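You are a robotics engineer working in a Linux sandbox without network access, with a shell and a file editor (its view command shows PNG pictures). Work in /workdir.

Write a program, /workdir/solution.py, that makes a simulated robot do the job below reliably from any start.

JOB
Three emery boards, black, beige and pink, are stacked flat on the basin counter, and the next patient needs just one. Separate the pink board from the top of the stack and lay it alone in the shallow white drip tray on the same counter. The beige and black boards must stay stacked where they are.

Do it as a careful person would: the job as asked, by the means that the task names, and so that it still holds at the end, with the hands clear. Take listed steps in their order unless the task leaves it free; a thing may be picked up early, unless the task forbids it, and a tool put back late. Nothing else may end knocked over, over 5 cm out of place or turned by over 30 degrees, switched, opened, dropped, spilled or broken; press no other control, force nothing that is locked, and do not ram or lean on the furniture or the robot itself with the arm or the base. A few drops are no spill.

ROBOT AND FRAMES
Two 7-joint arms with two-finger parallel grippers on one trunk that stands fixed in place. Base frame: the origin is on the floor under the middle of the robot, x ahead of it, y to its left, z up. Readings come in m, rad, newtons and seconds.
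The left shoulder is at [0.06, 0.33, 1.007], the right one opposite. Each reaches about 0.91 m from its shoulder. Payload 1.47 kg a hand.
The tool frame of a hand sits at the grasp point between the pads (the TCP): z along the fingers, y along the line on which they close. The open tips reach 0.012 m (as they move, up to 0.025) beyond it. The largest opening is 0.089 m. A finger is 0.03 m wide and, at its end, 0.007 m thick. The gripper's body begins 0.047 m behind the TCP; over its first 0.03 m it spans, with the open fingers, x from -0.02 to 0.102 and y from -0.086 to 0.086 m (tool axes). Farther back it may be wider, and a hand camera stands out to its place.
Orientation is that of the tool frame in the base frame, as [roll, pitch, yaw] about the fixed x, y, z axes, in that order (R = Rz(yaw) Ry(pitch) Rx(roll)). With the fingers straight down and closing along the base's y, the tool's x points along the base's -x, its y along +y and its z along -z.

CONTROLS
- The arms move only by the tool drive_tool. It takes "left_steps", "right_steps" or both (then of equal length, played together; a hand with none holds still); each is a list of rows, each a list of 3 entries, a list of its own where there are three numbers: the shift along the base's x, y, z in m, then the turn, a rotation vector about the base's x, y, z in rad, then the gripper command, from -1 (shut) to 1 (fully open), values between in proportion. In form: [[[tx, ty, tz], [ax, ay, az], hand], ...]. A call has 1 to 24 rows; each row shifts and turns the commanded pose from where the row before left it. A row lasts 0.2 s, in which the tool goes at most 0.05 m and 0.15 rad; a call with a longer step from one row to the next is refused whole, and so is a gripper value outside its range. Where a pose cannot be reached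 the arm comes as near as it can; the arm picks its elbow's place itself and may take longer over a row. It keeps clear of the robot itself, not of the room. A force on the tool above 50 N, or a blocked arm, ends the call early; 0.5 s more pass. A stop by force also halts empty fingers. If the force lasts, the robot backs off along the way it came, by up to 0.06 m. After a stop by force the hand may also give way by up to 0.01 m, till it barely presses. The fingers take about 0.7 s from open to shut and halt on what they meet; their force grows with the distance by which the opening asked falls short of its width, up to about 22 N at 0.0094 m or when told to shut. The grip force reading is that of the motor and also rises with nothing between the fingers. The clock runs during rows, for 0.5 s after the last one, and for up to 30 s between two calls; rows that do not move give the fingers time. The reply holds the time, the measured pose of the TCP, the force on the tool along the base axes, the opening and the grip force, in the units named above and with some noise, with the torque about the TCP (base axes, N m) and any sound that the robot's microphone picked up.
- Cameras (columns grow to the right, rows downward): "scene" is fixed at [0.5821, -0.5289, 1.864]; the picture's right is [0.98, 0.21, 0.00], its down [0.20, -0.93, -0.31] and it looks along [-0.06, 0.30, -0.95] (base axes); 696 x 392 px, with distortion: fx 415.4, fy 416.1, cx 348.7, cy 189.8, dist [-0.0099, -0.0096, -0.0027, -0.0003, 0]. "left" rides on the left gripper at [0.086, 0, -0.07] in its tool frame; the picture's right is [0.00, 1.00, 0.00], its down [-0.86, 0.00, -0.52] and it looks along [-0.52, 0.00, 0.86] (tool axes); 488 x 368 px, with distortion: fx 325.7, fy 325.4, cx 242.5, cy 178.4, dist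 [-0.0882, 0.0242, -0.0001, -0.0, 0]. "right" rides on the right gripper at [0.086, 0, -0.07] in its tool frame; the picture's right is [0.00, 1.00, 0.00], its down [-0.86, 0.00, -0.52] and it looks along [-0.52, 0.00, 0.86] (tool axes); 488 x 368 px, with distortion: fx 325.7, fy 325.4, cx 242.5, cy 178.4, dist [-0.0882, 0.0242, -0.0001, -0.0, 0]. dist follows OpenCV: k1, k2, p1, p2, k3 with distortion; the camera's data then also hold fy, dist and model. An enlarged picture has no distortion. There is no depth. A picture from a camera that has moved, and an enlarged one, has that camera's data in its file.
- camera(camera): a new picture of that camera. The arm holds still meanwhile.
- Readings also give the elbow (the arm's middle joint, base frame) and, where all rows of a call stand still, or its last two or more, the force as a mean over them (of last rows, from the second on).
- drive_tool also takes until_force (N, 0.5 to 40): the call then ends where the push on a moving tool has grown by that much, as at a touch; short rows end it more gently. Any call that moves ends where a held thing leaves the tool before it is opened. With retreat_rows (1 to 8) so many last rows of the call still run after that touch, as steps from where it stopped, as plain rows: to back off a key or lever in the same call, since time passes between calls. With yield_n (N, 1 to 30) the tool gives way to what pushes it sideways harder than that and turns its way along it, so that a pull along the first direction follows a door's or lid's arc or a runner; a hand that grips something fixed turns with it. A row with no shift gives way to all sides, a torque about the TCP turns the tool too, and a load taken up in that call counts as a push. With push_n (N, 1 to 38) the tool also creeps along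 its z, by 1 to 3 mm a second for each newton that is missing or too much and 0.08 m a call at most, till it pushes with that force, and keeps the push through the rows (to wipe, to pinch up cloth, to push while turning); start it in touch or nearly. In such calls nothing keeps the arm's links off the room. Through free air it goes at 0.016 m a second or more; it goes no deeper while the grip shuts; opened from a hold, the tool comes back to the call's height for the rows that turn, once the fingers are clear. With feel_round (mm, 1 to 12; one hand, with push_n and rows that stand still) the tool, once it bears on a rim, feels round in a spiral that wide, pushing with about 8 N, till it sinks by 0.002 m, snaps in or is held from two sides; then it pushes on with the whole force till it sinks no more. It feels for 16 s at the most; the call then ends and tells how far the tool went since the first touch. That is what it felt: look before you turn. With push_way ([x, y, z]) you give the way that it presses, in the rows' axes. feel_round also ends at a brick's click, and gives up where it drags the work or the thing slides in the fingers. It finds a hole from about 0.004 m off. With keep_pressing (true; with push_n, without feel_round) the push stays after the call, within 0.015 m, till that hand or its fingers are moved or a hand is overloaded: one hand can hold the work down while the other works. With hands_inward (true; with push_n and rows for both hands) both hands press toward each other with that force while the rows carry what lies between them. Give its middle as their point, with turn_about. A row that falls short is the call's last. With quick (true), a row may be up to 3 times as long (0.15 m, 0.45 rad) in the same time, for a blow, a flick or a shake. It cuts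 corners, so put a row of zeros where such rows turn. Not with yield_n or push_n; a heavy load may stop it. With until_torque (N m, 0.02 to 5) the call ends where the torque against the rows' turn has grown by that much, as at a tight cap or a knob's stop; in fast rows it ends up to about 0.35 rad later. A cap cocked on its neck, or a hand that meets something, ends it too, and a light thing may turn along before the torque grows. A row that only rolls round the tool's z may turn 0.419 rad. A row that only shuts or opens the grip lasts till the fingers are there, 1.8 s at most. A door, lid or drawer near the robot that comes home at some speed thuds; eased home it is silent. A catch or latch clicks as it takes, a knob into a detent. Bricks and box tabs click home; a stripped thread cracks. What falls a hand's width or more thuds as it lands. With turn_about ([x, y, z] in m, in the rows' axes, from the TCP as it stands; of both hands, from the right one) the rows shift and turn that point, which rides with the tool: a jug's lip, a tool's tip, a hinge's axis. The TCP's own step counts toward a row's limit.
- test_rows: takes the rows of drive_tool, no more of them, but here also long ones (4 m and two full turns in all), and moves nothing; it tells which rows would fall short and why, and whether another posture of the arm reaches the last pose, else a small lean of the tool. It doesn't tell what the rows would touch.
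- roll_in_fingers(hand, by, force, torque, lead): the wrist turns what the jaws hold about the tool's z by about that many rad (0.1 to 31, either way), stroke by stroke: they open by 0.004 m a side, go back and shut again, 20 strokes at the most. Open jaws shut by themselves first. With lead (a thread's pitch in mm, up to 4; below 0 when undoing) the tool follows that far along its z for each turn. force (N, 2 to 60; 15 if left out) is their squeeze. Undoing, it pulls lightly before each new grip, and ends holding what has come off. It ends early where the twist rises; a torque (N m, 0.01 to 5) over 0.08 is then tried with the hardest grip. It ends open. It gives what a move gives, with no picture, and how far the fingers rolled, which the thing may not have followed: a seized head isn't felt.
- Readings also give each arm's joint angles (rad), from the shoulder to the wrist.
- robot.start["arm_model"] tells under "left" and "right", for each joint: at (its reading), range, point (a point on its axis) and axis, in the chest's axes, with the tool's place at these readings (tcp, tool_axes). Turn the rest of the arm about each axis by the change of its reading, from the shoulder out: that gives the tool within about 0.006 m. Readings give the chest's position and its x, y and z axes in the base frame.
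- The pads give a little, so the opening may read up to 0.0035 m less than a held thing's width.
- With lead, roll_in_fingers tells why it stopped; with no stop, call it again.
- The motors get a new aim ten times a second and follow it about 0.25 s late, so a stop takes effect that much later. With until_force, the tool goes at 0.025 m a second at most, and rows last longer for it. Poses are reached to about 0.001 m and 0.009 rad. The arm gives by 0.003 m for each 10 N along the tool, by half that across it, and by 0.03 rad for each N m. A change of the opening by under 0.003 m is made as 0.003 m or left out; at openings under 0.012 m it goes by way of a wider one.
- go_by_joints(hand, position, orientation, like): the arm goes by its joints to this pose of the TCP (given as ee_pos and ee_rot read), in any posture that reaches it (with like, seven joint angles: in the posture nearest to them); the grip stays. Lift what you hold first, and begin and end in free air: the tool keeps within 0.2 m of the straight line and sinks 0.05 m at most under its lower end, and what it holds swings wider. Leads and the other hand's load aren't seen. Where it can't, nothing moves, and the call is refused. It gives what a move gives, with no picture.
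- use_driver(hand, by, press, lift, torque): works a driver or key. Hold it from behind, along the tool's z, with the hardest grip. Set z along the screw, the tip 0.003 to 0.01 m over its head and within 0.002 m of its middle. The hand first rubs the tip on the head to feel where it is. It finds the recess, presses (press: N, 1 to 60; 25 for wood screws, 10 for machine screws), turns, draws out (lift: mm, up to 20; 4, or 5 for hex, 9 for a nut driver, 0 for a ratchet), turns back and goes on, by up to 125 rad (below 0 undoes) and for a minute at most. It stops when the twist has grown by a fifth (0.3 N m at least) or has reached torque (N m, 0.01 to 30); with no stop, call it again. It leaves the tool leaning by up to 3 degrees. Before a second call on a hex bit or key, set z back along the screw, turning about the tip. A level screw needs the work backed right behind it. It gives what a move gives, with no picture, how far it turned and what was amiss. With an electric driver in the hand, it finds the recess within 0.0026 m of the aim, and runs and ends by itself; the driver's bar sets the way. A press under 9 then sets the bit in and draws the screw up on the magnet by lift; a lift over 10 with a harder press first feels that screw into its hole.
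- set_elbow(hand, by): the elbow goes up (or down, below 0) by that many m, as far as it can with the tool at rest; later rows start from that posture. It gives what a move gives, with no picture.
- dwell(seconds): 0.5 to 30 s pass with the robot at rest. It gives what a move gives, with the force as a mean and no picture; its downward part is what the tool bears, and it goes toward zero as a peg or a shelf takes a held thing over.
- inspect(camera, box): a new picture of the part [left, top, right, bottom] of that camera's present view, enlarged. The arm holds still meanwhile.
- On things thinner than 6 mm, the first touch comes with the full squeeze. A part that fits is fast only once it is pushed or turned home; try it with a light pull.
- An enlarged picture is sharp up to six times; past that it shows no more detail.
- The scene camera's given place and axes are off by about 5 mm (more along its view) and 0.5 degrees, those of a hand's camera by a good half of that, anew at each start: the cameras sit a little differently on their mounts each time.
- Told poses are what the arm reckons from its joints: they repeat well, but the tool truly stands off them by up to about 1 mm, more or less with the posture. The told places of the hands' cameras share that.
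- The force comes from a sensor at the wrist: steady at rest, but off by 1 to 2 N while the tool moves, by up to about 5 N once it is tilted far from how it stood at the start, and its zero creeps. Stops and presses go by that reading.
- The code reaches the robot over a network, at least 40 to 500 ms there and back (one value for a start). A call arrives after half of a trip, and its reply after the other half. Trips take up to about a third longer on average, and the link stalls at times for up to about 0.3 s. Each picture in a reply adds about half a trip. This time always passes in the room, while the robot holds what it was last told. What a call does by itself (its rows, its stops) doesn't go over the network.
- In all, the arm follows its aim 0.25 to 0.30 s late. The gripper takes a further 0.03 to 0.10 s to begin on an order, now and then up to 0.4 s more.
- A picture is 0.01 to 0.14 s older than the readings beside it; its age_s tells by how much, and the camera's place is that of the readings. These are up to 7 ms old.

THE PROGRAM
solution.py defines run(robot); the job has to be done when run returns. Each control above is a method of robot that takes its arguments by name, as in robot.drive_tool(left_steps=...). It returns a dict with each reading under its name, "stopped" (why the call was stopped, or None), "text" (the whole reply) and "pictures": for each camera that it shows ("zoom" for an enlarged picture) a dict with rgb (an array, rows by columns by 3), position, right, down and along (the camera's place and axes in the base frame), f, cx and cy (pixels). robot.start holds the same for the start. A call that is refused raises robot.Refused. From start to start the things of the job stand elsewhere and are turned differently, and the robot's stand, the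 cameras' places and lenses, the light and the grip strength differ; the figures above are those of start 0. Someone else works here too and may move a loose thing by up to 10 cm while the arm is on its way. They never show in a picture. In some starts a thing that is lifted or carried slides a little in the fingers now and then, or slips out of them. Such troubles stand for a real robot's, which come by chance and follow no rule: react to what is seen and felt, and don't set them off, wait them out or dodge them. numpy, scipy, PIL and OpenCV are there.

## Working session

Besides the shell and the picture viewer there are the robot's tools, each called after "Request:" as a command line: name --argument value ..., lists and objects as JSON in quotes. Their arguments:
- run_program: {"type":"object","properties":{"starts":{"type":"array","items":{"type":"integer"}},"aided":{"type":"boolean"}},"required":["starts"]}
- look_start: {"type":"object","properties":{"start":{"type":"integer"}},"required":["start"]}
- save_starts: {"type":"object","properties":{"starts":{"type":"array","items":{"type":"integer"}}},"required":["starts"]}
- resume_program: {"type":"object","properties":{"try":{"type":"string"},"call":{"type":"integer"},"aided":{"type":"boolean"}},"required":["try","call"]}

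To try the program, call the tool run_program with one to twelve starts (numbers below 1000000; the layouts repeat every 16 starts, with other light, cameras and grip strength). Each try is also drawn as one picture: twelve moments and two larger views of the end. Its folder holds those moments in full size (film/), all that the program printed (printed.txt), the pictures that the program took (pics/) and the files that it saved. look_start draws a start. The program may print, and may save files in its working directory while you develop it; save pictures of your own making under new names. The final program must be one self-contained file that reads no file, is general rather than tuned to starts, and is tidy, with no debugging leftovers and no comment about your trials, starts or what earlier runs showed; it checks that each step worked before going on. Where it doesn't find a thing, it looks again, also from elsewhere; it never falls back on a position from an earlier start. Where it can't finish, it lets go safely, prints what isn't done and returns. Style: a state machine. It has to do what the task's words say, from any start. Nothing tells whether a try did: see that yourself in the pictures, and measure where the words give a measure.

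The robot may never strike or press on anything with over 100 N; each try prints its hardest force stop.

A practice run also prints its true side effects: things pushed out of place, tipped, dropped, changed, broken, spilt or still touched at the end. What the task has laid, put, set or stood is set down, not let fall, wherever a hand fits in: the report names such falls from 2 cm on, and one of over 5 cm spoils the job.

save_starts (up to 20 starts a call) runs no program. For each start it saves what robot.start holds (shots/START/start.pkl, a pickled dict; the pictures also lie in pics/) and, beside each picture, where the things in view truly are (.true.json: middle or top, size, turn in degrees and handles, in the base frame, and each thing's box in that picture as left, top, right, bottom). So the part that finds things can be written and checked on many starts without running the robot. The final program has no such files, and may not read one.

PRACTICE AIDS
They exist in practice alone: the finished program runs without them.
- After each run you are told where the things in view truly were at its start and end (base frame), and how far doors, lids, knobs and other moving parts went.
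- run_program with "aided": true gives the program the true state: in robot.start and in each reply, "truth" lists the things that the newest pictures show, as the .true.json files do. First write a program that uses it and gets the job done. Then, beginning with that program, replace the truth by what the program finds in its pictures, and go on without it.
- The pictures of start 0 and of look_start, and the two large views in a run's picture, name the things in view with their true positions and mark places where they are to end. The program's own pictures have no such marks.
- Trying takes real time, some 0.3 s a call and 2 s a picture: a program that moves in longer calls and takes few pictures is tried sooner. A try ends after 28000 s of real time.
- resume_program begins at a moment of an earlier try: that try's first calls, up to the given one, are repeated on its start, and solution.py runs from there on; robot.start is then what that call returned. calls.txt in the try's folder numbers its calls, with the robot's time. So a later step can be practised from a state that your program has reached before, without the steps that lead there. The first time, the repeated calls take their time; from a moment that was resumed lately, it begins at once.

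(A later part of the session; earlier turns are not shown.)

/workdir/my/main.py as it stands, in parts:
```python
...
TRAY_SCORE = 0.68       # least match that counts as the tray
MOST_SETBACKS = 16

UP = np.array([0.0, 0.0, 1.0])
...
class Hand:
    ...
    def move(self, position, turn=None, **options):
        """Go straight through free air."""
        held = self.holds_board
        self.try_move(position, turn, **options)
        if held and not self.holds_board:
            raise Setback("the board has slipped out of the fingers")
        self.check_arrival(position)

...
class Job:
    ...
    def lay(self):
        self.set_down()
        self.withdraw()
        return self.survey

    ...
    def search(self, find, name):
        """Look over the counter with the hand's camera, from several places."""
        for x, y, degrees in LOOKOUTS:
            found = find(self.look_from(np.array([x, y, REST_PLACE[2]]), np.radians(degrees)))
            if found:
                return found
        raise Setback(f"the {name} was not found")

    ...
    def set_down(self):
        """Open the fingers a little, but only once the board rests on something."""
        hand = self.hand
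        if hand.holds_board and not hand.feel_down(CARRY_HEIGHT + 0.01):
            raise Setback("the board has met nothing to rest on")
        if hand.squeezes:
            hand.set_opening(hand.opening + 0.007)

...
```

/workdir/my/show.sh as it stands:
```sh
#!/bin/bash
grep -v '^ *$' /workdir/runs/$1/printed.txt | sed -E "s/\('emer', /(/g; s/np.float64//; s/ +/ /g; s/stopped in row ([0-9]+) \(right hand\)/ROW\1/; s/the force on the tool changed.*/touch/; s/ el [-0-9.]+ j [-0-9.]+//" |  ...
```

```bash
cd /workdir/my && ./show.sh 018_start0 190 | grep -E '^[a-z_]+:|tip_over|pinch|survey PIC|lift|draw_|lay|ROW[0-9]+: [^t]|ROW[0-9]+: the' | sed -E 's/\(\[0.5[56]9?, -0.145.*//' | head -60; cat ../runs/009*/printed.txt ../runs/01[025]*/printed.txt | grep -E '^[0-9]+ (lift|draw_off|carry|lay) [0-9]' | python -c "
import sys,re,collections
c=collections.Counter();e=[]
for l in sys.stdin:
    m=re.search(r' o ([0-9.]+) ([0-9.]+)',l)
    if m: c[(round(float(m[1]),3),int(float(m[2])))]+=1
print(sorted(c.items()))"
```

```text
1 survey PIC scene [([0.583, -0.191, 0.94], -90.0, 90), 
5 tip_over 54.7 [0.5806, -0.2254, 1.0979] [180. 0. -89.5] F [0.0, -0.5, 0.1] o 0.0123 0.0 
6 tip_over 57.1 [0.61, -0.1952, 0.9896] [179.8 0. -90. ] F [0.2, -0.5, 0.1] o 0.0123 0.1 
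7 tip_over 60.0 [0.6103, -0.1948, 0.9707] [179.8 0. -90. ] F [0.1, -0.4, 0.2] o 0.0123 0.0 
8 tip_over 63.3 [0.5871, -0.1948, 0.9711] [179.9 0. -90. ] F [0.1, -0.5, 0.1] o 0.0123 0.1 
tip_over: the pink board stood on its edge
13 survey PIC scene [([0.579, -0.191, 0.937], -90.0, 27), 
34 pinch 108.8 [0.581, -0.2524, 0.9642] [-179.9 -0.4 -89.8] F [0.0, -0.4, 0.1] o 0.0319 0.0 
35 pinch 110.9 [0.5814, -0.2525, 0.9556] [180. 0.2 -90.3] F [-0.2, -0.7, 0.0] o 0.0319 0.1 
36 pinch 112.9 [0.5814, -0.2526, 0.9558] [180. 0.2 -90.3] F [-0.3, -0.7, 0.2] o 0.0199 22.0 
37 lift 115.5 [0.5814, -0.2522, 0.9733] [180. 0.2 -90.3] F [-0.3, -0.6, 0.0] o 0.0199 22.1 
38 lift PIC right [([0.581, -0.191, 0.95], -90.0, 0), 
39 draw_clear 118.8 [0.581, -0.3253, 0.9719] [180. -0.3 -90.2] F [-0.3, -0.5, 0.6] o 0.0199 22.1 
40 draw_clear PIC right [([0.581, -0.264, 0.948], -90.0, 0), ('drip', [0.626, -0.445, 0.934], 8.0, 0), 
41 lay 123.4 [0.5809, -0.3257, 0.9559] [180. 0. -90.2] F [0.0, -0.7, 0.3] o 0.0199 21.9 ROW16: touch
42 lay 125.0 [0.5809, -0.3258, 0.9559] [180. 0. -90.2] F [-0.1, -0.8, 0.1] o 0.0272 0.0 
43 lay 126.6 [0.5806, -0.3255, 0.9709] [-179.9 0. -90.2] F [0.0, -0.6, -0.3] o 0.0272 0.1 
44 lay 128.7 [0.5809, -0.3256, 1.0803] [-179.9 0. -90.2] F [0.1, -0.7, -0.1] o 0.0272 0.1 
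45 lay JOINTS 131.1 [0.2995, -0.2798, 1.1899] [-180. 0. -120.1] F [-0.4, -0.8, -0.4] o 0.0272 0.1 el -0.1691 j [-0.87 -0.86 0.47 1.93 0.38 1.98 1.71] 
46 survey PIC scene [([0.58, -0.264, 0.932], -90.0, 0), 
67 pinch 169.2 [0.5818, -0.2627, 0.9633] [179.9 0. -90.3] F [-0.2, -0.9, 0.2] o 0.0319 0.1 
68 pinch 171.1 [0.581, -0.2629, 0.9564] [179.9 0. -90.3] F [0.4, -0.7, 0.1] o 0.0319 0.1 
69 pinch 173.1 [0.5811, -0.2628, 0.9564] [180. 0. -90.3] F [0.3, -0.7, 0.2] o 0.0199 22.4 
70 lift 175.7 [0.5811, -0.2629, 0.9727] [180. 0. -90.3] F [0.1, -0.4, 0.3] o 0.0199 22.1 
71 lift PIC right [([0.581, -0.264, 0.949], -90.0, 0), 
72 draw_off PIC scene [([0.58, -0.264, 0.948], -90.0, 0), 
73 draw_off 180.2 [0.5815, -0.405, 0.9725] [179.9 0. -90.1] F [0.2, 0.0, 0.0] o 0.0199 22.1 
74 draw_off PIC right [([0.58, -0.407, 0.948], -90.0, 0), ('drip', [0.626, -0.445, 0.934], 8.0, 0), 
75 draw_off PIC scene [([0.58, -0.407, 0.948], -90.0, 0), ('drip', [0.626, -0.445, 0.934], 8.0, 0), 
80 lay 190.8 [0.6264, -0.4471, 0.9601] [ 179.9 0.1 -171.8] F [0.3, -0.6, 0.3] o 0.0199 21.5 ROW13: touch
81 lay 192.4 [0.6265, -0.4471, 0.9601] [ 179.9 0.1 -171.8] F [0.3, -0.6, 0.1] o 0.0272 0.0 
82 lay 194.1 [0.6263, -0.4475, 0.9751] [ 179.9 0.1 -171.8] F [0.2, -1.0, -0.1] o 0.0272 0.1 
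83 lay 196.1 [0.6259, -0.4466, 1.0802] [ 180. 0.1 -171.8] F [0.0, -0.3, 0.5] o 0.0272 0.2 
84 lay JOINTS 199.0 [0.3002, -0.2802, 1.1897] [-179.9 0.1 -120.2] F [0.1, -0.5, 0.5] o 0.0272 0.1 el -0.1701 j [-0.86 -0.86 0.47 1.94 0.38 1.98 1.71] 
85 survey PIC scene [([0.625, -0.448, 0.936], -172.0, 0), 
[]
```

```bash
cd /workdir/my && python - <<'E'
import glob,re,collections
H=[];Em=[]
for f in glob.glob('/workdir/runs/*/printed.txt'):
    if int(f.split('/')[-2][:3])<9: continue
    for l in open(f):
        m=re.search(r' o ([0-9.]+) ([0-9.]+)',l)
        if m: (H if abs(float(m[1])-0.02)<0.003 else Em).append((float(m[2]),float(m[1]),f.split('/')[-2]))
print(sorted(H)[:6],sorted(H)[-1]);print(sorted(Em)[-8:])
print(sorted(set((round(h[0]),h[2]) for h in H))[:12])
E
sed -n 395,700p main.py
```

```text
[(12.4, 0.0201, '010_start8'), (15.3, 0.02, '010_start5'), (15.6, 0.0199, '010_start11'), (15.6, 0.0199, '011_start18'), (15.8, 0.0199, '009_start2'), (15.8, 0.0199, '014_start2')] (22.4, 0.0199, '018_start0')
[(0.5, 0.0319, '013_start2'), (0.5, 0.032, '013_start22'), (0.5, 0.0324, '013_start22'), (0.6, 0.012, '014_start22'), (0.6, 0.012, '016_start0'), (0.6, 0.0319, '013_start1'), (0.8, 0.0319, '016_start0'), (2.4, 0.0336, '017_start0')]
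[(12, '010_start8'), (15, '010_start5'), (16, '009_start2'), (16, '009_start6'), (16, '009_start7'), (16, '010_start10'), (16, '010_start11'), (16, '010_start14'), (16, '010_start15'), (16, '010_start5'), (16, '010_start8'), (16, '010_start9')]

# ---------------------------------------------------------------- the job

class Job:
    """Each state does one step, checks it and returns the next state."""

    def __init__(self, robot):
        self.robot = robot
        self.hand = Hand(robot, "right")
        self.board = None           # the pink board as last seen or felt
        self.on_stack = self.hemmed_in = False
        self.stack = None           # where it lay on the other two
        self.tray = None
        self.counter_z = None
        self.lifted_before = False
        self.scene = None           # the last scene view with the arm out of the way
        self.board_in_scene = None
        self.close_view = None      # the last view of the whole board from the hand
        self.scene_shift = np.zeros(3)
        self.camera_offset = 0.0    # the hand camera's error along the closing line
        self.grip_at = 0.0          # along the board, from its middle
        self.failed_pinches = 0
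        self.pinch_depth = PINCH_DEPTH
        self.laid = self.stack_checked = False

    def run(self):
        state, setbacks = self.make_room, 0
        while state:
            try:
                state = state()
            except (Setback, self.robot.Refused) as trouble:
                print(f"{state.__name__}: {trouble}")
                if state == self.give_up:
                    break
                setbacks += 4 if isinstance(trouble, Blocked) else 1
                state = self.recover if setbacks < MOST_SETBACKS else self.give_up
        if not self.laid:
            print("Not done: the pink board was not seen to lie in the drip tray.")
        elif not self.stack_checked:
            print("Not done: the beige and black boards were not seen stacked in their place.")
        else:
            print("Done: the pink board lies alone in the drip tray, the other two are still stacked.")

    # States

    def make_room(self):
        left = Hand(self.robot, "left")
        x, y, z = left.position
        if y < 0.2:
            left.move(np.array([min(x, 0.35), 0.25, z]))
        return self.survey

    def survey(self):
        """Find the pink board and, once the counter's height is known, see if it is in the tray."""
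        self.laid = False
        self.scene = self.look("scene")
        z = None if self.counter_z is None else self.counter_z + TRAY_FLOOR + BOARD_THICKNESS
        self.board_in_scene = find_board(self.scene, z)
        self.board = self.board_in_scene or self.search(lambda view: find_board(view, z), "pink board")
        if z is not None:
            self.tray = self.see_tray(self.scene) or self.search(self.see_tray, "tray")
            self.laid = room_in_tray(self.board, self.tray) > 0.008
        return self.check_stack if self.laid else self.approach

    def approach(self):
        for height in (0.16, 0.1):
            self.close_view = view = self.look_down_on(self.board, height)
            self.board = find_board(view)
            if not self.board:
                return self.tip_over
        self.on_stack = cover(view, view.beige(), self.board, 0.02) > 0.012
        self.note_counter_height()
        self.align_scene_camera()
        return self.choose_grip

    def tip_over(self):
        """Nudge a board that has landed on its edge toward the stack, away from basin and counter's edge."""
        edge = self.stack and find_upright_board(self.close_view, self.counter_z + BOARD_WIDTH)
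        if not edge:
            raise Setback("the pink board is not in full view below the hand")
        hand, side = self.hand, np.sign(self.stack.from_base(edge.middle)[1])
        hand.set_opening(FEEL_OPENING)
        hand.move(edge.to_base([0, side * 0.025, TIP_REACH + 0.015]), edge.hand_turn, step=0.015)
        for across in (0.025, 0.003):
            hand.try_move(edge.to_base([0, side * across, TIP_REACH - 0.005]), step=0.002, until_force=2.5)
        raise Setback("the pink board stood on its edge")

    def choose_grip(self):
        """Grip the middle, or as far toward the near end as the reach to the tray or the stack asks."""
        self.tray = self.see_tray(self.scene) or self.tray
        if not self.tray:
            raise Setback("the tray is not in view")
        over_tray = self.at_carry_height(self.tray.middle)
        beyond_reach = np.linalg.norm(over_tray - within_reach(over_tray))
        wanted = min(beyond_reach + (0, 0, 0.035, -0.035)[self.failed_pinches % 4], 0.05)
        self.grip_at = free_grip(self.close_view, self.board, wanted) if self.lifted_before else wanted
        self.hemmed_in = self.grip_at > wanted
        return self.line_up

    def line_up(self):
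        hand = self.hand
        hand.set_opening(STRADDLE_OPENING)
        hand.move(self.over_grip(0.022) + 0.01 * direction(self.board.yaw), self.board.hand_turn, step=0.015)
        picture = self.robot.camera(camera="right")["pictures"]["right"]
        offset = jaw_offset(View(picture), hand.position, hand.turn)
        if offset is not None:
            self.camera_offset = offset
        self.confirm_board(self.hand_view(picture), self.board, 0.015)
        return self.feel_height

    def feel_height(self):
        """Touch the board's face; twice after a slip, as the first touch flattens a leaning board."""
        hand = self.hand
        for _ in range(2 if self.lifted_before else 1):
            hand.set_opening(FEEL_OPENING)
            hand.move(self.over_grip(0.016), self.board.hand_turn, step=0.005)
            if not hand.feel_down(0.028):
                raise Setback("the fingertips did not meet the board")
            touch_z = hand.position[2]
            hand.move(hand.position + 0.006 * UP, step=0.003)
            hand.set_opening(NARROW_OPENING if self.failed_pinches % 2 else STRADDLE_OPENING)
            self.confirm_board(self.look("right"), self.board, 0.006)
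            self.board.middle[2] += touch_z - self.over_grip(0)[2]
        self.note_counter_height()
        return self.pinch

    def pinch(self):
        hand, aim = self.hand, self.over_grip(-self.pinch_depth)
        hand.move(aim + 0.008 * UP, self.board.hand_turn)
        for _ in range(6):
            free = hand.try_move(aim, self.board.hand_turn, step=0.0015, until_force=2.5)
            too_deep = aim[2] - hand.position[2]
            if not free or abs(too_deep) < 0.00055:
                break
        if -0.001 < too_deep < 0.0008:
            hand.set_opening(PINCH_OPENING)
        if not hand.holds_board:
            self.failed_pinches += 1
            raise Setback("the fingers did not get hold of the board's edges")
        if self.on_stack and not self.lifted_before:
            self.stack = self.board
        return self.lift

    def lift(self):
        self.lifted_before = True
        self.bring(self.board.middle, self.board.yaw, step=0.002)
        return self.draw_clear if self.hemmed_in else self.draw_off

    def draw_clear(self):
        """Pull a board that lay against the stack out by its end, to take it anew."""
        self.bring(self.board.to_base([self.grip_at + 0.015, 0, 0]), self.board.yaw, step=0.008)
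        return self.lay

    def draw_off(self):
        """Go lengthwise toward the tray, which keeps the board over the counter."""
        self.check_level()
        self.follow_tray([self.look("scene")])
        ahead = self.board.from_base(self.tray.middle)[0]
        s, t, _ = self.tray.from_base(self.board.to_base([ahead - np.clip(ahead, -0.04, 0.04), 0, 0]))
        self.bring(self.tray.to_base([np.clip(s, -0.11, 0.11), np.clip(t, -0.05, 0.05), 0]), self.board.yaw)
        if self.on_stack and self.stack and top_of_stack(self.look("scene"), self.stack) == "black":
            return self.put_back
        return self.carry

    def put_back(self):
        self.bring(self.stack.middle, self.stack.yaw)
        self.pinch_depth = PINCH_DEPTH - 0.0007
        raise Setback("the beige board came along")

    def carry(self):
        for _ in range(4):
            self.check_level()
            self.bring(self.tray.middle, max(nearest_half_turn(self.tray.yaw, LAY_YAW), LEAST_YAW))
            if self.follow_tray([self.look("scene"), self.look("right")]) < 0.012:
                return self.lay
        raise Setback("the tray does not stay in place")

    def lay(self):
        self.set_down()
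        self.withdraw()
        return self.survey

    def check_stack(self):
        if self.stack:
            self.stack_checked = top_of_stack(self.scene, self.stack) == "beige"
            if not self.stack_checked:
                self.stack_checked = top_of_stack(self.look_down_on(self.stack, 0.16), self.stack) == "beige"
                self.withdraw()
        return None

    def recover(self):
        self.hand.set_opening(self.hand.asked_opening)
        self.set_down()
        self.withdraw()
        return self.survey

    def give_up(self):
        self.recover()
        return None

    # Looking

    def hand_view(self, picture):
        return View(picture, self.hand.turn.apply([0, -self.camera_offset, 0]))

    def look(self, camera):
        picture = self.robot.camera(camera=camera)["pictures"][camera]
        return View(picture, self.scene_shift) if camera == "scene" else self.hand_view(picture)

    def look_from(self, place, yaw):
        hand, goal = self.hand, Flat(within_reach(place), yaw)
        if hand.opening < FULL_OPENING - 0.005:
            hand.set_opening(FULL_OPENING)
        if np.linalg.norm(goal.middle - hand.position) > 0.12:
            hand.swing(goal.middle, goal.hand_turn, WORK_POSTURE)
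        else:
            hand.move(goal.middle, goal.hand_turn)
        return self.look("right")

    def look_down_on(self, thing, height):
        return self.look_from(thing.middle + height * (UP + 0.3 * direction(thing.yaw)), thing.yaw)

    def search(self, find, name):
        """Look over the counter with the hand's camera, from several places."""
        for x, y, degrees in LOOKOUTS:
            found = find(self.look_from(np.array([x, y, REST_PLACE[2]]), np.radians(degrees)))
            if found:
                return found
        raise Setback(f"the {name} was not found")

    def see_tray(self, view):
        around = np.array([*self.board.middle[:2], self.counter_z + TRAY_RIM_HEIGHT])
        tray, score = find_tray([view], around, 0.45)
        return tray if score > TRAY_SCORE else None

    def follow_tray(self, views):
        """Look for the tray near its last place and tell how far it has moved."""
        last = np.array([*self.tray.middle[:2], self.counter_z + TRAY_RIM_HEIGHT])
        tray, score = find_tray(views, last, 0.13)
        if score > TRAY_SCORE:
            self.tray = tray
        return np.linalg.norm((self.tray.middle - last)[:2])

    def note_counter_height(self):
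        if not self.lifted_before:
            self.counter_z = self.board.middle[2] - BOARD_THICKNESS * (3 if self.on_stack else 1)

    def align_scene_camera(self):
        """Take out the scene camera's mounting error, unless the board was moved meanwhile."""
        if self.board_in_scene:
            ray = self.board_in_scene.middle - self.scene.place
            error = self.board.middle - self.scene.on_level(ray, self.board.middle[2])
            if np.linalg.norm(self.scene_shift + error) < 0.025:
                self.scene_shift += error
                self.scene.place += error

    def confirm_board(self, view, expected, tolerance):
        board = track_board(view, expected)
        if not board or np.linalg.norm((board.middle - expected.middle)[:2]) > tolerance:
            raise Setback("the pink board is not where it should be")
        self.board = board if abs(board.pitch) > np.radians(1.5) else Flat(board.middle, board.yaw)

    # Handling

    def over_grip(self, gap):
        """The TCP's place with the fingertips that far above the board's face."""
        return self.board.to_base([self.grip_at, 0, TIP_REACH + gap])

    def at_carry_height(self, point):
        z = self.counter_z + CARRY_HEIGHT + BOARD_THICKNESS + TIP_REACH - PINCH_DEPTH
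        return np.array([point[0], point[1], z])

    def bring(self, middle, yaw, step=0.012):
        """Carry the board, level and low, over a place, and see how it then sits in the fingers."""
        hand = self.hand
        aim = within_reach(self.at_carry_height(middle + self.grip_at * direction(yaw)))
        hand.move(aim, Flat(aim, yaw).hand_turn, step=step, turn_step=0.08)
        expected = hand.position + hand.turn.apply([-self.grip_at, 0, TIP_REACH - self.pinch_depth])
        self.confirm_board(self.look("right"), Flat(expected, yaw), 0.03)
        self.grip_at = self.board.from_base(hand.position)[0]

    def check_level(self):
        if abs(self.board.pitch) > np.radians(4):
            raise Setback("the board has tipped in the fingers")

    def set_down(self):
        """Open the fingers a little, but only once the board rests on something."""
        hand = self.hand
        if hand.holds_board and not hand.feel_down(CARRY_HEIGHT + 0.01):
            raise Setback("the board has met nothing to rest on")
        if hand.squeezes:
            hand.set_opening(hand.opening + 0.007)

    def withdraw(self):
        hand = self.hand
        if self.counter_z is not None and hand.position[2] < self.counter_z + 0.12:
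            x, y, z = hand.position
            hand.try_move(np.array([x, y, z + 0.015]), step=0.005)
            hand.move(within_reach(np.array([x, y, self.counter_z + 0.15])), step=0.02)
        hand.swing(REST_PLACE, Flat(REST_PLACE, REST_YAW).hand_turn, REST_POSTURE)


def run(robot):
    Job(robot).run()
```

```bash
cd /workdir/my && python - <<'E'
s=open('main.py').read()
s=s.replace("hand.move(hand.position + 0.006 * UP, step=0.003)","hand.move(hand.position + 0.009 * UP, step=0.003)")
s=s.replace("hand.move(aim + 0.008 * UP, self.board.hand_turn)","hand.move(aim + 0.011 * UP, self.board.hand_turn)")
s=s.replace("MOST_SETBACKS = 16\n","MOST_SETBACKS, MOST_LAYINGS = 16, 5\n")
s=s.replace("        self.failed_pinches = 0\n","        self.failed_pinches = self.layings = 0\n")
s=s.replace("""        return self.check_stack if self.laid else self.approach
""","""        if self.laid:
            return self.check_stack
        return self.approach if self.layings < MOST_LAYINGS else self.give_up
""")
s=s.replace("""    def lay(self):
        self.set_down()
""","""    def lay(self):
        self.layings += 1
        self.set_down()
""")
open('main.py','w').write(s)
E
cat main.py dev_tail.py > ../solution.py
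```

```text
(no output)
```

Request:
run_program --starts '[28,29,30,31,32,33,34,35,36,37,38,39]' --aided true

```text
start 28: the program ran to its end; ended at 48 s after 33 calls; force stops 0; side effects: none; picture: runs/019_start28/film.png
truly, at the start (base frame, m): emery board middle [0.61, -0.16, 0.941], turned -90.0 degrees; drip mat top [0.666, -0.422, 0.934], turned -2.0 degrees; pot autoclave start button middle [0.665, 0.367, 0.97], slid to -0.0 (shut 0.0, open 0.003); pot autoclave middle [0.796, 0.456, 1.083], turned -86.0 degrees; drip tray middle [0.666, -0.422, 0.934], turned -2.0 degrees; air pump middle [0.75, 0.2, 0.966], turned -98.0 degrees; air pump power switch middle [0.753, 0.159, 0.992], turned to -10.0 degrees (shut -10.0, open 10.0); emery board middle [0.61, -0.145, 0.937], turned -90.0 degrees
truly, at the end (base frame, m): emery board middle [0.664, -0.418, 0.936], turned 178.0 degrees; drip mat top [0.666, -0.422, 0.934], turned -2.0 degrees; pot autoclave start button middle [0.665, 0.367, 0.97], slid to -0.0 (shut 0.0, open 0.003); pot autoclave middle [0.796, 0.456, 1.083], turned -86.0 degrees; emery board middle [0.61, -0.145, 0.937], turned -90.0 degrees; emery board middle [0.61, -0.13, 0.932], turned -90.0 degrees; air pump middle [0.75, 0.2, 0.966], turned -98.0 degrees; air pump power switch middle [0.753, 0.159, 0.992], turned to -10.0 degrees (shut -10.0, open 10.0)
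truly, parts that move: pot autoclave start button slides from 0 (shut) to 3 (open) mm: -0 at the start, -0 to -0 on the way, -0 at the end; air pump power switch turns from -10 (shut) to 10 (open) degrees: -10 at the start, -10 to -10 on the way, -10 at the end; cold tap turns from 0 (shut) to 120 (open) degrees: 0 at the start, 0 to 0 on the way, 0 at the end; towel dispenser cover turns from 0 (shut) to 92 (open) degrees: -0 at the start, -0 to -0 on the way, -0 at the end
9382] y-180.4 p2.5)
      find_tray (F([ 0.6659 -0.4171  0.9386] y178.0 p0.0), np.float64(0.7321571193355847))
      room_in_tray 0.03169955800965345
      cover 0.9005591734121783
      cover 0.028800625986722558
Done: the pink board lies alone in the drip tray, the other two are still stacked.
.

start 29: the program ran to its end; ended at 59 s after 34 calls; force stops 0; side effects: none; picture: runs/019_start29/film.png
truly, at the start (base frame, m): emery board middle [0.61, -0.11, 0.941], turned -90.0 degrees; drip mat top [0.686, -0.41, 0.934], turned 174.0 degrees; emery board middle [0.61, -0.08, 0.932], turned -90.0 degrees; emery board middle [0.61, -0.095, 0.937], turned -90.0 degrees; drip tray middle [0.686, -0.41, 0.934], turned 174.0 degrees
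truly, at the end (base frame, m): emery board middle [0.685, -0.409, 0.936], turned 174.0 degrees; drip mat top [0.686, -0.41, 0.934], turned 174.0 degrees; emery board middle [0.61, -0.095, 0.937], turned -90.0 degrees
6863 -0.4109  0.9389] y-185.4 p-0.3)
      find_tray (F([ 0.6843 -0.4109  0.9381] y174.0 p0.0), np.float64(0.8979045610398957))
      room_in_tray 0.031912069186507616
      cover 0.906512526137553
      cover 0.0
Done: the pink board lies alone in the drip tray, the other two are still stacked.
.

start 30: the program ran to its end; ended at 96 s after 66 calls; force stops 0; side effects: none; picture: runs/019_start30/film.png
truly, at the start (base frame, m): emery board middle [0.61, -0.11, 0.941], turned -90.0 degrees; drip mat top [0.698, -0.403, 0.934], turned -3.0 degrees; emery board middle [0.61, -0.08, 0.932], turned -90.0 degrees; emery board middle [0.61, -0.095, 0.937], turned -90.0 degrees; drip tray middle [0.698, -0.403, 0.934], turned -3.0 degrees
truly, at the end (base frame, m): emery board middle [0.696, -0.403, 0.936], turned 178.0 degrees; drip mat top [0.698, -0.403, 0.934], turned -3.0 degrees; pot autoclave start button middle [0.665, 0.417, 0.97], slid to -0.0 (shut 0.0, open 0.003); air pump power switch middle [0.753, 0.209, 0.992], turned to -10.0 degrees (shut -10.0, open 10.0); emery board middle [0.611, -0.095, 0.937], turned -90.0 degrees
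truly, parts that move: pot autoclave start button slides from 0 (shut) to 3 (open) mm: -0 at the start, -0 to -0 on the way, -0 at the end; air pump power switch turns from -10 (shut) to 10 (open) degrees: -10 at the start, -10 to -10 on the way, -10 at the end; cold tap turns from 0 (shut) to 120 (open) degrees: 0 at the start, 0 to 0 on the way, 0 at the end; hot tap turns from 0 (shut) to 120 (open) degrees: 0 at the start, 0 to 0 on the way, 0 at the end; towel dispenser cover turns from 0 (shut) to 92 (open) degrees: -0 at the start, -0 to -0 on the way, -0 at the end
388] y-182.0 p-0.0)
      find_tray (F([ 0.698  -0.4027  0.9386] y178.0 p0.0), np.float64(0.868839271842674))
      room_in_tray 0.03206942914697089
      cover 0.8113909578079134
      cover 0.0014826086586490215
Done: the pink board lies alone in the drip tray, the other two are still stacked.
.

start 31: the program ran to its end; ended at 55 s after 35 calls; force stops 0; side effects: none; picture: runs/019_start31/film.png
truly, at the start (base frame, m): emery board middle [0.66, -0.11, 0.941], turned -90.0 degrees; drip mat top [0.728, -0.415, 0.934], turned 176.0 degrees; drip tray middle [0.728, -0.415, 0.934], turned 176.0 degrees; emery board middle [0.66, -0.08, 0.932], turned -90.0 degrees; emery board middle [0.66, -0.095, 0.937], turned -90.0 degrees
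truly, at the end (base frame, m): emery board middle [0.728, -0.414, 0.936], turned 176.0 degrees; drip mat top [0.728, -0.415, 0.934], turned 176.0 degrees; pot autoclave start button middle [0.715, 0.417, 0.97], slid to -0.0 (shut 0.0, open 0.003)
truly, parts that move: pot autoclave start button slides from 0 (shut) to 3 (open) mm: -0 at the start, -0 to -0 on the way, -0 at the end; cold tap turns from 0 (shut) to 120 (open) degrees: 0 at the start, 0 to 0 on the way, 0 at the end; hot tap turns from 0 (shut) to 120 (open) degrees: 0 at the start, 0 to 0 on the way, 0 at the end; air pump power switch turns from -10 (shut) to 10 (open) degrees: -10 at the start, -10 to -10 on the way, -10 at the end
9391] y-184.1 p-1.3)
      find_tray (F([ 0.7243 -0.4149  0.9389] y176.0 p0.0), np.float64(0.9963143099938903))
      room_in_tray 0.03201608047448416
      cover 0.8841707527753161
      cover 0.01018368170004453
Done: the pink board lies alone in the drip tray, the other two are still stacked.
.

start 32: the program ran to its end; ended at 48 s after 33 calls; force stops 0; side effects: none; picture: runs/019_start32/film.png
truly, at the start (base frame, m): emery board middle [0.56, -0.16, 0.941], turned -90.0 degrees; drip mat top [0.626, -0.445, 0.934], turned 8.0 degrees; pot autoclave start button middle [0.615, 0.367, 0.97], slid to -0.0 (shut 0.0, open 0.003); drip tray middle [0.626, -0.445, 0.934], turned 8.0 degrees; pot autoclave lid middle [0.744, 0.47, 1.247], turned to -0.0 degrees (shut 0.0, open 95.0); emery board middle [0.56, -0.145, 0.937], turned -90.0 degrees; emery board middle [0.56, -0.13, 0.932], turned -90.0 degrees; pot autoclave middle [0.746, 0.455, 1.083], turned -86.0 degrees
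truly, at the end (base frame, m): emery board middle [0.623, -0.445, 0.936], turned -172.0 degrees; drip mat top [0.626, -0.445, 0.934], turned 8.0 degrees; pot autoclave start button middle [0.615, 0.367, 0.97], slid to -0.0 (shut 0.0, open 0.003); emery board middle [0.56, -0.145, 0.937], turned -90.0 degrees; emery board middle [0.56, -0.13, 0.932], turned -90.0 degrees; pot autoclave lid middle [0.744, 0.47, 1.247], turned to -0.0 degrees (shut 0.0, open 95.0); pot autoclave middle [0.746, 0.455, 1.083], turned -86.0 degrees; drip tray middle [0.626, -0.445, 0.934], turned 8.0 degrees
truly, parts that move: pot autoclave start button slides from 0 (shut) to 3 (open) mm: -0 at the start, -0 to -0 on the way, -0 at the end; pot autoclave lid turns from 0 (shut) to 95 (open) degrees: -0 at the start, -0 to -0 on the way, -0 at the end; cold tap turns from 0 (shut) to 120 (open) degrees: 0 at the start, 0 to 0 on the way, 0 at the end; hot tap turns from 0 (shut) to 120 (open) degrees: 0 at the start, 0 to 0 on the way, 0 at the end; air pump power switch turns from -10 (shut) to 10 (open) degrees: -10 at the start, -10 to -10 on the way, -10 at the end; towel dispenser cover turns from 0 (shut) to 92 (open) degrees: -0 at the start, -0 to -0 on the way, -0 at the end
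 0.6189 -0.445   0.9381] y-171.1 p2.5)
      find_tray (F([ 0.6209 -0.445   0.9383] y8.0 p0.0), np.float64(0.9646878253986959))
      room_in_tray 0.03194782864255287
      cover 0.8711974891690766
      cover 0.0
Done: the pink board lies alone in the drip tray, the other two are still stacked.
.

start 33: the program ran to its end; ended at 54 s after 33 calls; force stops 0; side effects: none; picture: runs/019_start33/film.png
truly, at the start (base frame, m): emery board middle [0.66, -0.11, 0.941], turned -90.0 degrees; drip mat top [0.752, -0.387, 0.934], turned -1.0 degrees; pot autoclave start button middle [0.715, 0.417, 0.97], slid to -0.0 (shut 0.0, open 0.003); pot autoclave lid middle [0.844, 0.52, 1.247], turned to -0.0 degrees (shut 0.0, open 95.0); pot autoclave vent knob middle [0.845, 0.513, 1.302], turned to 0.0 degrees (shut 0.0, open 90.0); emery board middle [0.66, -0.095, 0.937], turned -90.0 degrees; pot autoclave middle [0.846, 0.505, 1.083], turned -86.0 degrees
truly, at the end (base frame, m): emery board middle [0.752, -0.385, 0.936], turned 178.0 degrees; drip mat top [0.752, -0.387, 0.934], turned -1.0 degrees; pot autoclave start button middle [0.715, 0.417, 0.97], slid to -0.0 (shut 0.0, open 0.003); pot autoclave lid middle [0.844, 0.52, 1.247], turned to -0.0 degrees (shut 0.0, open 95.0); pot autoclave vent knob middle [0.845, 0.513, 1.302], turned to 0.0 degrees (shut 0.0, open 90.0); pot autoclave middle [0.846, 0.505, 1.083], turned -86.0 degrees
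truly, parts that move: pot autoclave start button slides from 0 (shut) to 3 (open) mm: -0 at the start, -0 to -0 on the way, -0 at the end; pot autoclave lid turns from 0 (shut) to 95 (open) degrees: -0 at the start, -0 to -0 on the way, -0 at the end; pot autoclave vent knob turns from 0 (shut) to 90 (open) degrees: 0 at the start, 0 to 0 on the way, 0 at the end; cold tap turns from 0 (shut) to 120 (open) degrees: 0 at the start, 0 to 0 on the way, 0 at the end; hot tap turns from 0 (shut) to 120 (open) degrees: 0 at the start, 0 to 0 on the way, 0 at the end; air pump power switch turns from -10 (shut) to 10 (open) degrees: -10 at the start, -10 to -10 on the way, -10 at the end; towel dispenser cover turns from 0 (shut) to 92 (open) degrees: -0 at the start, -0 to -0 on the way, -0 at the end
375] y-180.6 p2.2)
      find_tray (F([ 0.753  -0.3868  0.9377] y178.0 p0.0), np.float64(1.0610757146517882))
      room_in_tray 0.03378068061672884
      cover 0.8115592377287213
      cover 0.0017176047309997923
Done: the pink board lies alone in the drip tray, the other two are still stacked.
.

start 34: the program ran to its end; ended at 58 s after 33 calls; force stops 0; side effects: none; picture: runs/019_start34/film.png
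truly, at the start (base frame, m): emery board middle [0.61, -0.16, 0.941], turned -90.0 degrees; drip mat top [0.723, -0.429, 0.934], turned -1.0 degrees; pot autoclave start button middle [0.665, 0.367, 0.97], slid to -0.0 (shut 0.0, open 0.003); drip tray middle [0.723, -0.429, 0.934], turned -1.0 degrees
truly, at the end (base frame, m): emery board middle [0.724, -0.429, 0.936], turned -180.0 degrees; drip mat top [0.723, -0.429, 0.934], turned -1.0 degrees; pot autoclave start button middle [0.665, 0.367, 0.97], slid to -0.0 (shut 0.0, open 0.003); emery board middle [0.61, -0.145, 0.937], turned -90.0 degrees; emery board middle [0.61, -0.13, 0.932], turned -90.0 degrees
truly, parts that move: pot autoclave start button slides from 0 (shut) to 3 (open) mm: -0 at the start, -0 to -0 on the way, -0 at the end; cold tap turns from 0 (shut) to 120 (open) degrees: 0 at the start, 0 to 0 on the way, 0 at the end; hot tap turns from 0 (shut) to 120 (open) degrees: 0 at the start, 0 to 0 on the way, 0 at the end; air pump power switch turns from -10 (shut) to 10 (open) degrees: -10 at the start, -10 to -10 on the way, -10 at the end
 0.9374] y-179.0 p1.6)
      find_tray (F([ 0.7239 -0.4296  0.9381] y0.0 p0.0), np.float64(0.978301774598012))
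      room_in_tray 0.03186359844603394
      cover 0.9954903520537134
      cover 0.023723588936803455
Done: the pink board lies alone in the drip tray, the other two are still stacked.
.

start 35: the program ran to its end; ended at 144 s after 97 calls; force stops 0; side effects: none; picture: runs/019_start35/film.png
truly, at the start (base frame, m): emery board middle [0.61, -0.11, 0.941], turned -90.0 degrees; drip mat top [0.676, -0.37, 0.934], turned -5.0 degrees; emery board middle [0.61, -0.095, 0.937], turned -90.0 degrees; emery board middle [0.61, -0.08, 0.932], turned -90.0 degrees; drip tray middle [0.676, -0.37, 0.934], turned -5.0 degrees
truly, at the end (base frame, m): emery board middle [0.652, -0.359, 0.936], turned -149.0 degrees; drip mat top [0.676, -0.37, 0.934], turned -5.0 degrees; emery board middle [0.61, -0.095, 0.937], turned -90.0 degrees
truly, parts that move: cold tap turns from 0 (shut) to 120 (open) degrees: 0 at the start, 0 to 0 on the way, 0 at the end; hot tap turns from 0 (shut) to 120 (open) degrees: 0 at the start, 0 to 0 on the way, 0 at the end; air pump power switch turns from -10 (shut) to 10 (open) degrees: -10 at the start, -10 to -10 on the way, -10 at the end; towel dispenser cover turns from 0 (shut) to 92 (open) degrees: -0 at the start, -0 to -0 on the way, -0 at the end
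6521 -0.3592  0.9385] y-148.9 p0.0)
      find_tray (F([ 0.6741 -0.3692  0.9381] y176.0 p0.0), np.float64(0.8412378932159162))
      room_in_tray 0.012489200100270752
      cover 0.8840200612442504
      cover 0.0
Done: the pink board lies alone in the drip tray, the other two are still stacked.
.

start 36: the program ran to its end; ended at 51 s after 33 calls; force stops 0; side effects: none; picture: runs/019_start36/film.png
truly, at the start (base frame, m): emery board middle [0.61, -0.16, 0.941], turned -90.0 degrees; drip mat top [0.697, -0.455, 0.934], turned 4.0 degrees; drip tray middle [0.697, -0.455, 0.934], turned 4.0 degrees; pot autoclave start button middle [0.665, 0.367, 0.97], slid to -0.0 (shut 0.0, open 0.003); emery board middle [0.61, -0.145, 0.937], turned -90.0 degrees
truly, at the end (base frame, m): emery board middle [0.697, -0.454, 0.936], turned -176.0 degrees; drip mat top [0.697, -0.455, 0.934], turned 4.0 degrees; pot autoclave start button middle [0.665, 0.367, 0.97], slid to -0.0 (shut 0.0, open 0.003); emery board middle [0.61, -0.145, 0.937], turned -90.0 degrees; emery board middle [0.61, -0.13, 0.932], turned -90.0 degrees
truly, parts that move: pot autoclave start button slides from 0 (shut) to 3 (open) mm: -0 at the start, -0 to -0 on the way, -0 at the end; cold tap turns from 0 (shut) to 120 (open) degrees: 0 at the start, 0 to 0 on the way, 0 at the end; hot tap turns from 0 (shut) to 120 (open) degrees: 0 at the start, 0 to 0 on the way, 0 at the end; air pump power switch turns from -10 (shut) to 10 (open) degrees: -10 at the start, -10 to -10 on the way, -10 at the end; towel dispenser cover turns from 0 (shut) to 92 (open) degrees: -0 at the start, -0 to -0 on the way, -0 at the end
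0.9382] y-175.8 p1.4)
      find_tray (F([ 0.6951 -0.4532  0.9381] y4.0 p0.0), np.float64(0.8641617010890625))
      room_in_tray 0.031988834944321434
      cover 0.9346919120234061
      cover 0.02342239976616292
Done: the pink board lies alone in the drip tray, the other two are still stacked.
.

start 37: the program ran to its end; ended at 58 s after 39 calls; force stops 0; side effects: none; picture: runs/019_start37/film.png
truly, at the start (base frame, m): emery board middle [0.66, -0.11, 0.941], turned -90.0 degrees; drip mat top [0.731, -0.379, 0.934], turned -3.0 degrees; emery board middle [0.66, -0.08, 0.932], turned -90.0 degrees; emery board middle [0.66, -0.095, 0.937], turned -90.0 degrees
truly, at the end (base frame, m): emery board middle [0.735, -0.384, 0.936], turned 178.0 degrees; drip mat top [0.731, -0.379, 0.934], turned -3.0 degrees
truly, parts that move: hot tap turns from 0 (shut) to 120 (open) degrees: 0 at the start, 0 to 0 on the way, 0 at the end; air pump power switch turns from -10 (shut) to 10 (open) degrees: -10 at the start, -10 to -10 on the way, -10 at the end
938 ] y-181.4 p-0.4)
      find_tray (F([ 0.7304 -0.3844  0.9375] y178.0 p0.0), np.float64(1.037734652908507))
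      room_in_tray 0.02777027213367769
      cover 0.8783150788648717
      cover 0.024776002653058054
Done: the pink board lies alone in the drip tray, the other two are still stacked.
.

start 38: the program ran to its end; ended at 52 s after 35 calls; force stops 0; side effects: none; picture: runs/019_start38/film.png
truly, at the start (base frame, m): emery board middle [0.56, -0.11, 0.941], turned -90.0 degrees; drip mat top [0.654, -0.372, 0.934], turned -11.0 degrees; emery board middle [0.56, -0.095, 0.937], turned -90.0 degrees; emery board middle [0.56, -0.08, 0.932], turned -90.0 degrees; drip tray middle [0.654, -0.372, 0.934], turned -11.0 degrees
truly, at the end (base frame, m): emery board middle [0.651, -0.371, 0.936], turned 173.0 degrees; drip mat top [0.654, -0.372, 0.934], turned -11.0 degrees; emery board middle [0.56, -0.095, 0.937], turned -90.0 degrees; emery board middle [0.56, -0.08, 0.932], turned -90.0 degrees; air pump power switch middle [0.703, 0.209, 0.992], turned to -10.0 degrees (shut -10.0, open 10.0); drip tray middle [0.654, -0.372, 0.934], turned -11.0 degrees
truly, parts that move: air pump power switch turns from -10 (shut) to 10 (open) degrees: -10 at the start, -10 to -10 on the way, -10 at the end; cold tap turns from 0 (shut) to 120 (open) degrees: 0 at the start, 0 to 0 on the way, 0 at the end; hot tap turns from 0 (shut) to 120 (open) degrees: 0 at the start, 0 to 0 on the way, 0 at the end; towel dispenser cover turns from 0 (shut) to 92 (open) degrees: -0 at the start, -0 to -0 on the way, -0 at the end
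9359] y-185.9 p1.3)
      find_tray (F([ 0.6513 -0.3701  0.9377] y170.0 p0.0), np.float64(0.9318622727997911))
      room_in_tray 0.031556146757654585
      cover 0.9088223760379559
      cover 0.07918688123336731
Done: the pink board lies alone in the drip tray, the other two are still stacked.
.

start 39: the program ran to its end; ended at 55 s after 34 calls; force stops 0; side effects: none; picture: runs/019_start39/film.png
truly, at the start (base frame, m): emery board middle [0.66, -0.16, 0.941], turned -90.0 degrees; drip mat top [0.75, -0.424, 0.934], turned 169.0 degrees; emery board middle [0.66, -0.13, 0.932], turned -90.0 degrees; emery board middle [0.66, -0.145, 0.937], turned -90.0 degrees
truly, at the end (base frame, m): emery board middle [0.752, -0.421, 0.936], turned 173.0 degrees; drip mat top [0.75, -0.424, 0.934], turned 169.0 degrees
truly, parts that move: towel dispenser cover turns from 0 (shut) to 92 (open) degrees: -0 at the start, -0 to -0 on the way, -0 at the end
374] y-186.6 p1.7)
      find_tray (F([ 0.7538 -0.4227  0.9376] y170.0 p0.0), np.float64(0.9477290286423788))
      room_in_tray 0.032314629636926856
      cover 0.9044389425954905
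      cover 0.005613571997838369
Done: the pink board lies alone in the drip tray, the other two are still stacked.
.
```

```bash
cd /workdir/my && for s in 28 30 35 37; do echo == $s; grep -E '^[a-z_]+:' ../runs/019_start$s/printed.txt; done; ./show.sh 019_start28 140 | grep -B1 -E 'find_tray' | cut -c1-110; ./show.sh 019_start37 140 | grep -E 'pinch|feel'; ./show.sh 019_start35 110 | grep -E 'survey PIC|draw_off|carry|lift'; python - <<'E'
import glob,re,numpy as np
S=[]
for f in glob.glob('/workdir/runs/*/printed.txt'):
    if int(f.split('/')[-2][:3])<9: continue
    v=[float(m) for m in re.findall(r'find_tray .*float64\(([0-9.]+)',open(f).read())]
    if v: S.append((round(min(v),2),f.split('/')[-2]))
print(sorted(S)[:14])
E
```

```text
== 28
== 30
draw_off: the board has slipped out of the fingers
== 35
lift: the board has slipped out of the fingers
carry: the board has slipped out of the fingers
carry: the board has slipped out of the fingers
== 37
 cover 0.03429024625765468
 find_tray (F([ 0.6631 -0.4213 0.9317] y178.0 p0.0), (0.8791186356821107))
--
20 draw_off PIC scene [([0.61, -0.16, 0.95], -89.0, 1), ([0.61, -0.145, 0.937], -90.0, 0), ([0.61, -0.13, 0.93
 find_tray (F([ 0.6651 -0.4173 0.9386] y178.0 p0.0), (0.8918528328312048))
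--
27 carry PIC right [([0.664, -0.417, 0.95], 178.0, 1), ('drip', [0.666, -0.422, 0.934], -2.0, 0), ([0.61, -0.1
 find_tray (F([ 0.6651 -0.4173 0.9386] y178.0 p0.0), (0.7348355987004873))
--
 find_board F([ 0.6639 -0.4131 0.9382] y-180.4 p2.5)
 find_tray (F([ 0.6659 -0.4171 0.9386] y178.0 p0.0), (0.7321571193355847))
10 feel_height 14.3 [0.6595, -0.1259, 0.9911] [180. -0.5 -90.2] F [0.4, -0.3, 0.4] o 0.012 0.0 
11 feel_height 15.7 [0.6599, -0.1152, 0.9826] [180. 0. -89.7] F [0.2, 0.1, 0.4] o 0.012 0.0 
12 feel_height 19.5 [0.66, -0.1151, 0.9677] [180. 0. -89.8] F [0.0, 0.0, 1.5] o 0.012 0.1 ROW16: touch
13 feel_height 21.0 [0.6597, -0.1156, 0.9767] [-179.9 0. -89.8] F [0.1, -0.1, 0.3] o 0.012 0.1 
14 feel_height 22.5 [0.6597, -0.1155, 0.9768] [-179.9 0. -89.7] F [0.1, -0.2, 0.4] o 0.032 0.1 
15 feel_height PIC right [([0.66, -0.11, 0.941], -90.0, 0), ([0.66, -0.095, 0.937], -90.0, 0), ([0.66, -0.08, 0.932], -90.0, 0), ('drip', [0
16 pinch 23.7 [0.6612, -0.1155, 0.9757] [179.6 0.1 -90.2] F [0.3, -0.2, 0.3] o 0.032 0.1 
17 pinch 26.0 [0.6599, -0.1168, 0.9636] [-180. 0. -89.8] F [0.0, 0.0, 0.3] o 0.032 0.1 
18 pinch 26.9 [0.6601, -0.1158, 0.9648] [-180. 0. -89.8] F [-0.1, -0.1, 0.4] o 0.032 0.0 
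19 pinch 28.0 [0.6613, -0.1159, 0.9635] [-180. 0. -90.3] F [0.0, -0.2, 0.7] o 0.032 0.1 
20 pinch 28.9 [0.6603, -0.1159, 0.965] [-179.9 0. -89.8] F [0.2, -0.2, 0.3] o 0.032 0.0 
21 pinch 29.8 [0.6604, -0.1158, 0.9634] [180. 0. -89.8] F [0.3, -0.1, 0.4] o 0.032 0.0 
22 pinch 30.7 [0.6602, -0.116, 0.9649] [180. 0. -89.8] F [0.3, -0.2, 0.4] o 0.032 0.0 
23 pinch 32.5 [0.6602, -0.1159, 0.9651] [-179.9 0. -90.1] F [0.0, 0.0, 0.6] o 0.02 16.5 
2 survey PIC scene [([0.61, -0.11, 0.941], -90.0, 0), ('drip', [0.676, -0.37, 0.934], -5.0, 0)]
19 lift 27.4 [0.6101, -0.1099, 0.9726] [-180. 0. -89.8] F [0.0, -0.2, 0.0] o 0.0201 0.0 
lift: the board has slipped out of the fingers
26 survey PIC scene [([0.611, -0.11, 0.941], -90.0, 0), ([0.61, -0.095, 0.937], -90.0, 0)]
50 lift 77.1 [0.6102, -0.1094, 0.9726] [-179.9 0.2 -90.1] F [0.0, -0.3, -0.2] o 0.0201 16.8 
51 lift PIC right [([0.61, -0.109, 0.949], -90.0, 0), ([0.61, -0.095, 0.937], -90.0, 0), ([0.61, -0.08, 0.932]
52 draw_off PIC scene [([0.61, -0.109, 0.949], -90.0, 0), ([0.61, -0.095, 0.937], -90.0, 0), ([0.61, -0.08, 0.
53 draw_off 82.4 [0.6079, -0.332, 0.9732] [-179.9 0.2 -90. ] F [0.0, 0.0, 0.0] o 0.0201 16.4 
54 draw_off PIC right [([0.608, -0.332, 0.949], -90.0, 0), ('drip', [0.676, -0.37, 0.934], -5.0, 0), ([0.61, -
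55 draw_off PIC scene [([0.608, -0.332, 0.949], -90.0, 0), ('drip', [0.676, -0.37, 0.934], -5.0, 0), ([0.61, -
56 carry 85.0 [0.6361, -0.3473, 0.9725] [ 179.9 -0.1 -127.6] F [0.2, -0.3, 0.1] o 0.0133 0.1 ROW9: the held th
carry: the board has slipped out of the fingers
61 survey PIC scene [([0.63, -0.344, 0.939], -121.0, 2), ([0.61, -0.095, 0.937], -90.0, 0)]
87 lift 132.4 [0.6308, -0.3443, 0.9727] [-179.9 0.4 -121. ] F [0.0, -0.3, 0.3] o 0.0201 16.5 
88 lift PIC right [([0.631, -0.345, 0.949], -121.0, 1), ('drip', [0.676, -0.37, 0.934], -5.0, 0), ([0.61, -0.0
89 draw_off PIC scene [([0.631, -0.345, 0.949], -121.0, 1), ('drip', [0.676, -0.37, 0.934], -5.0, 0), ([0.61, 
90 draw_off 134.0 [0.6307, -0.3442, 0.9726] [-179.8 -0.1 -121.1] F [0.1, -0.3, 0.0] o 0.0201 16.2 
91 draw_off PIC right [([0.631, -0.345, 0.949], -121.0, 0), ('drip', [0.676, -0.37, 0.934], -5.0, 0), ([0.61, 
92 carry 136.3 [0.6549, -0.3573, 0.9723] [-179.9 0. -154.2] F [-0.1, -0.4, 0.1] o 0.0133 0.1 ROW8: the held th
carry: the board has slipped out of the fingers
97 survey PIC scene [([0.652, -0.359, 0.936], -149.0, 0), ([0.61, -0.095, 0.937], -90.0, 0)]
[(0.24, '011_start22'), (0.3, '011_start17'), (0.52, '019_start35'), (0.56, '012_start24'), (0.57, '010_start5'), (0.57, '019_start31'), (0.61, '009_start13'), (0.62, '009_start6'), (0.64, '010_start9'), (0.66, '012_start26'), (0.68, '011_start18'), (0.68, '015_start22'), (0.69, '010_start10'), (0.69, '010_start11')]
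```

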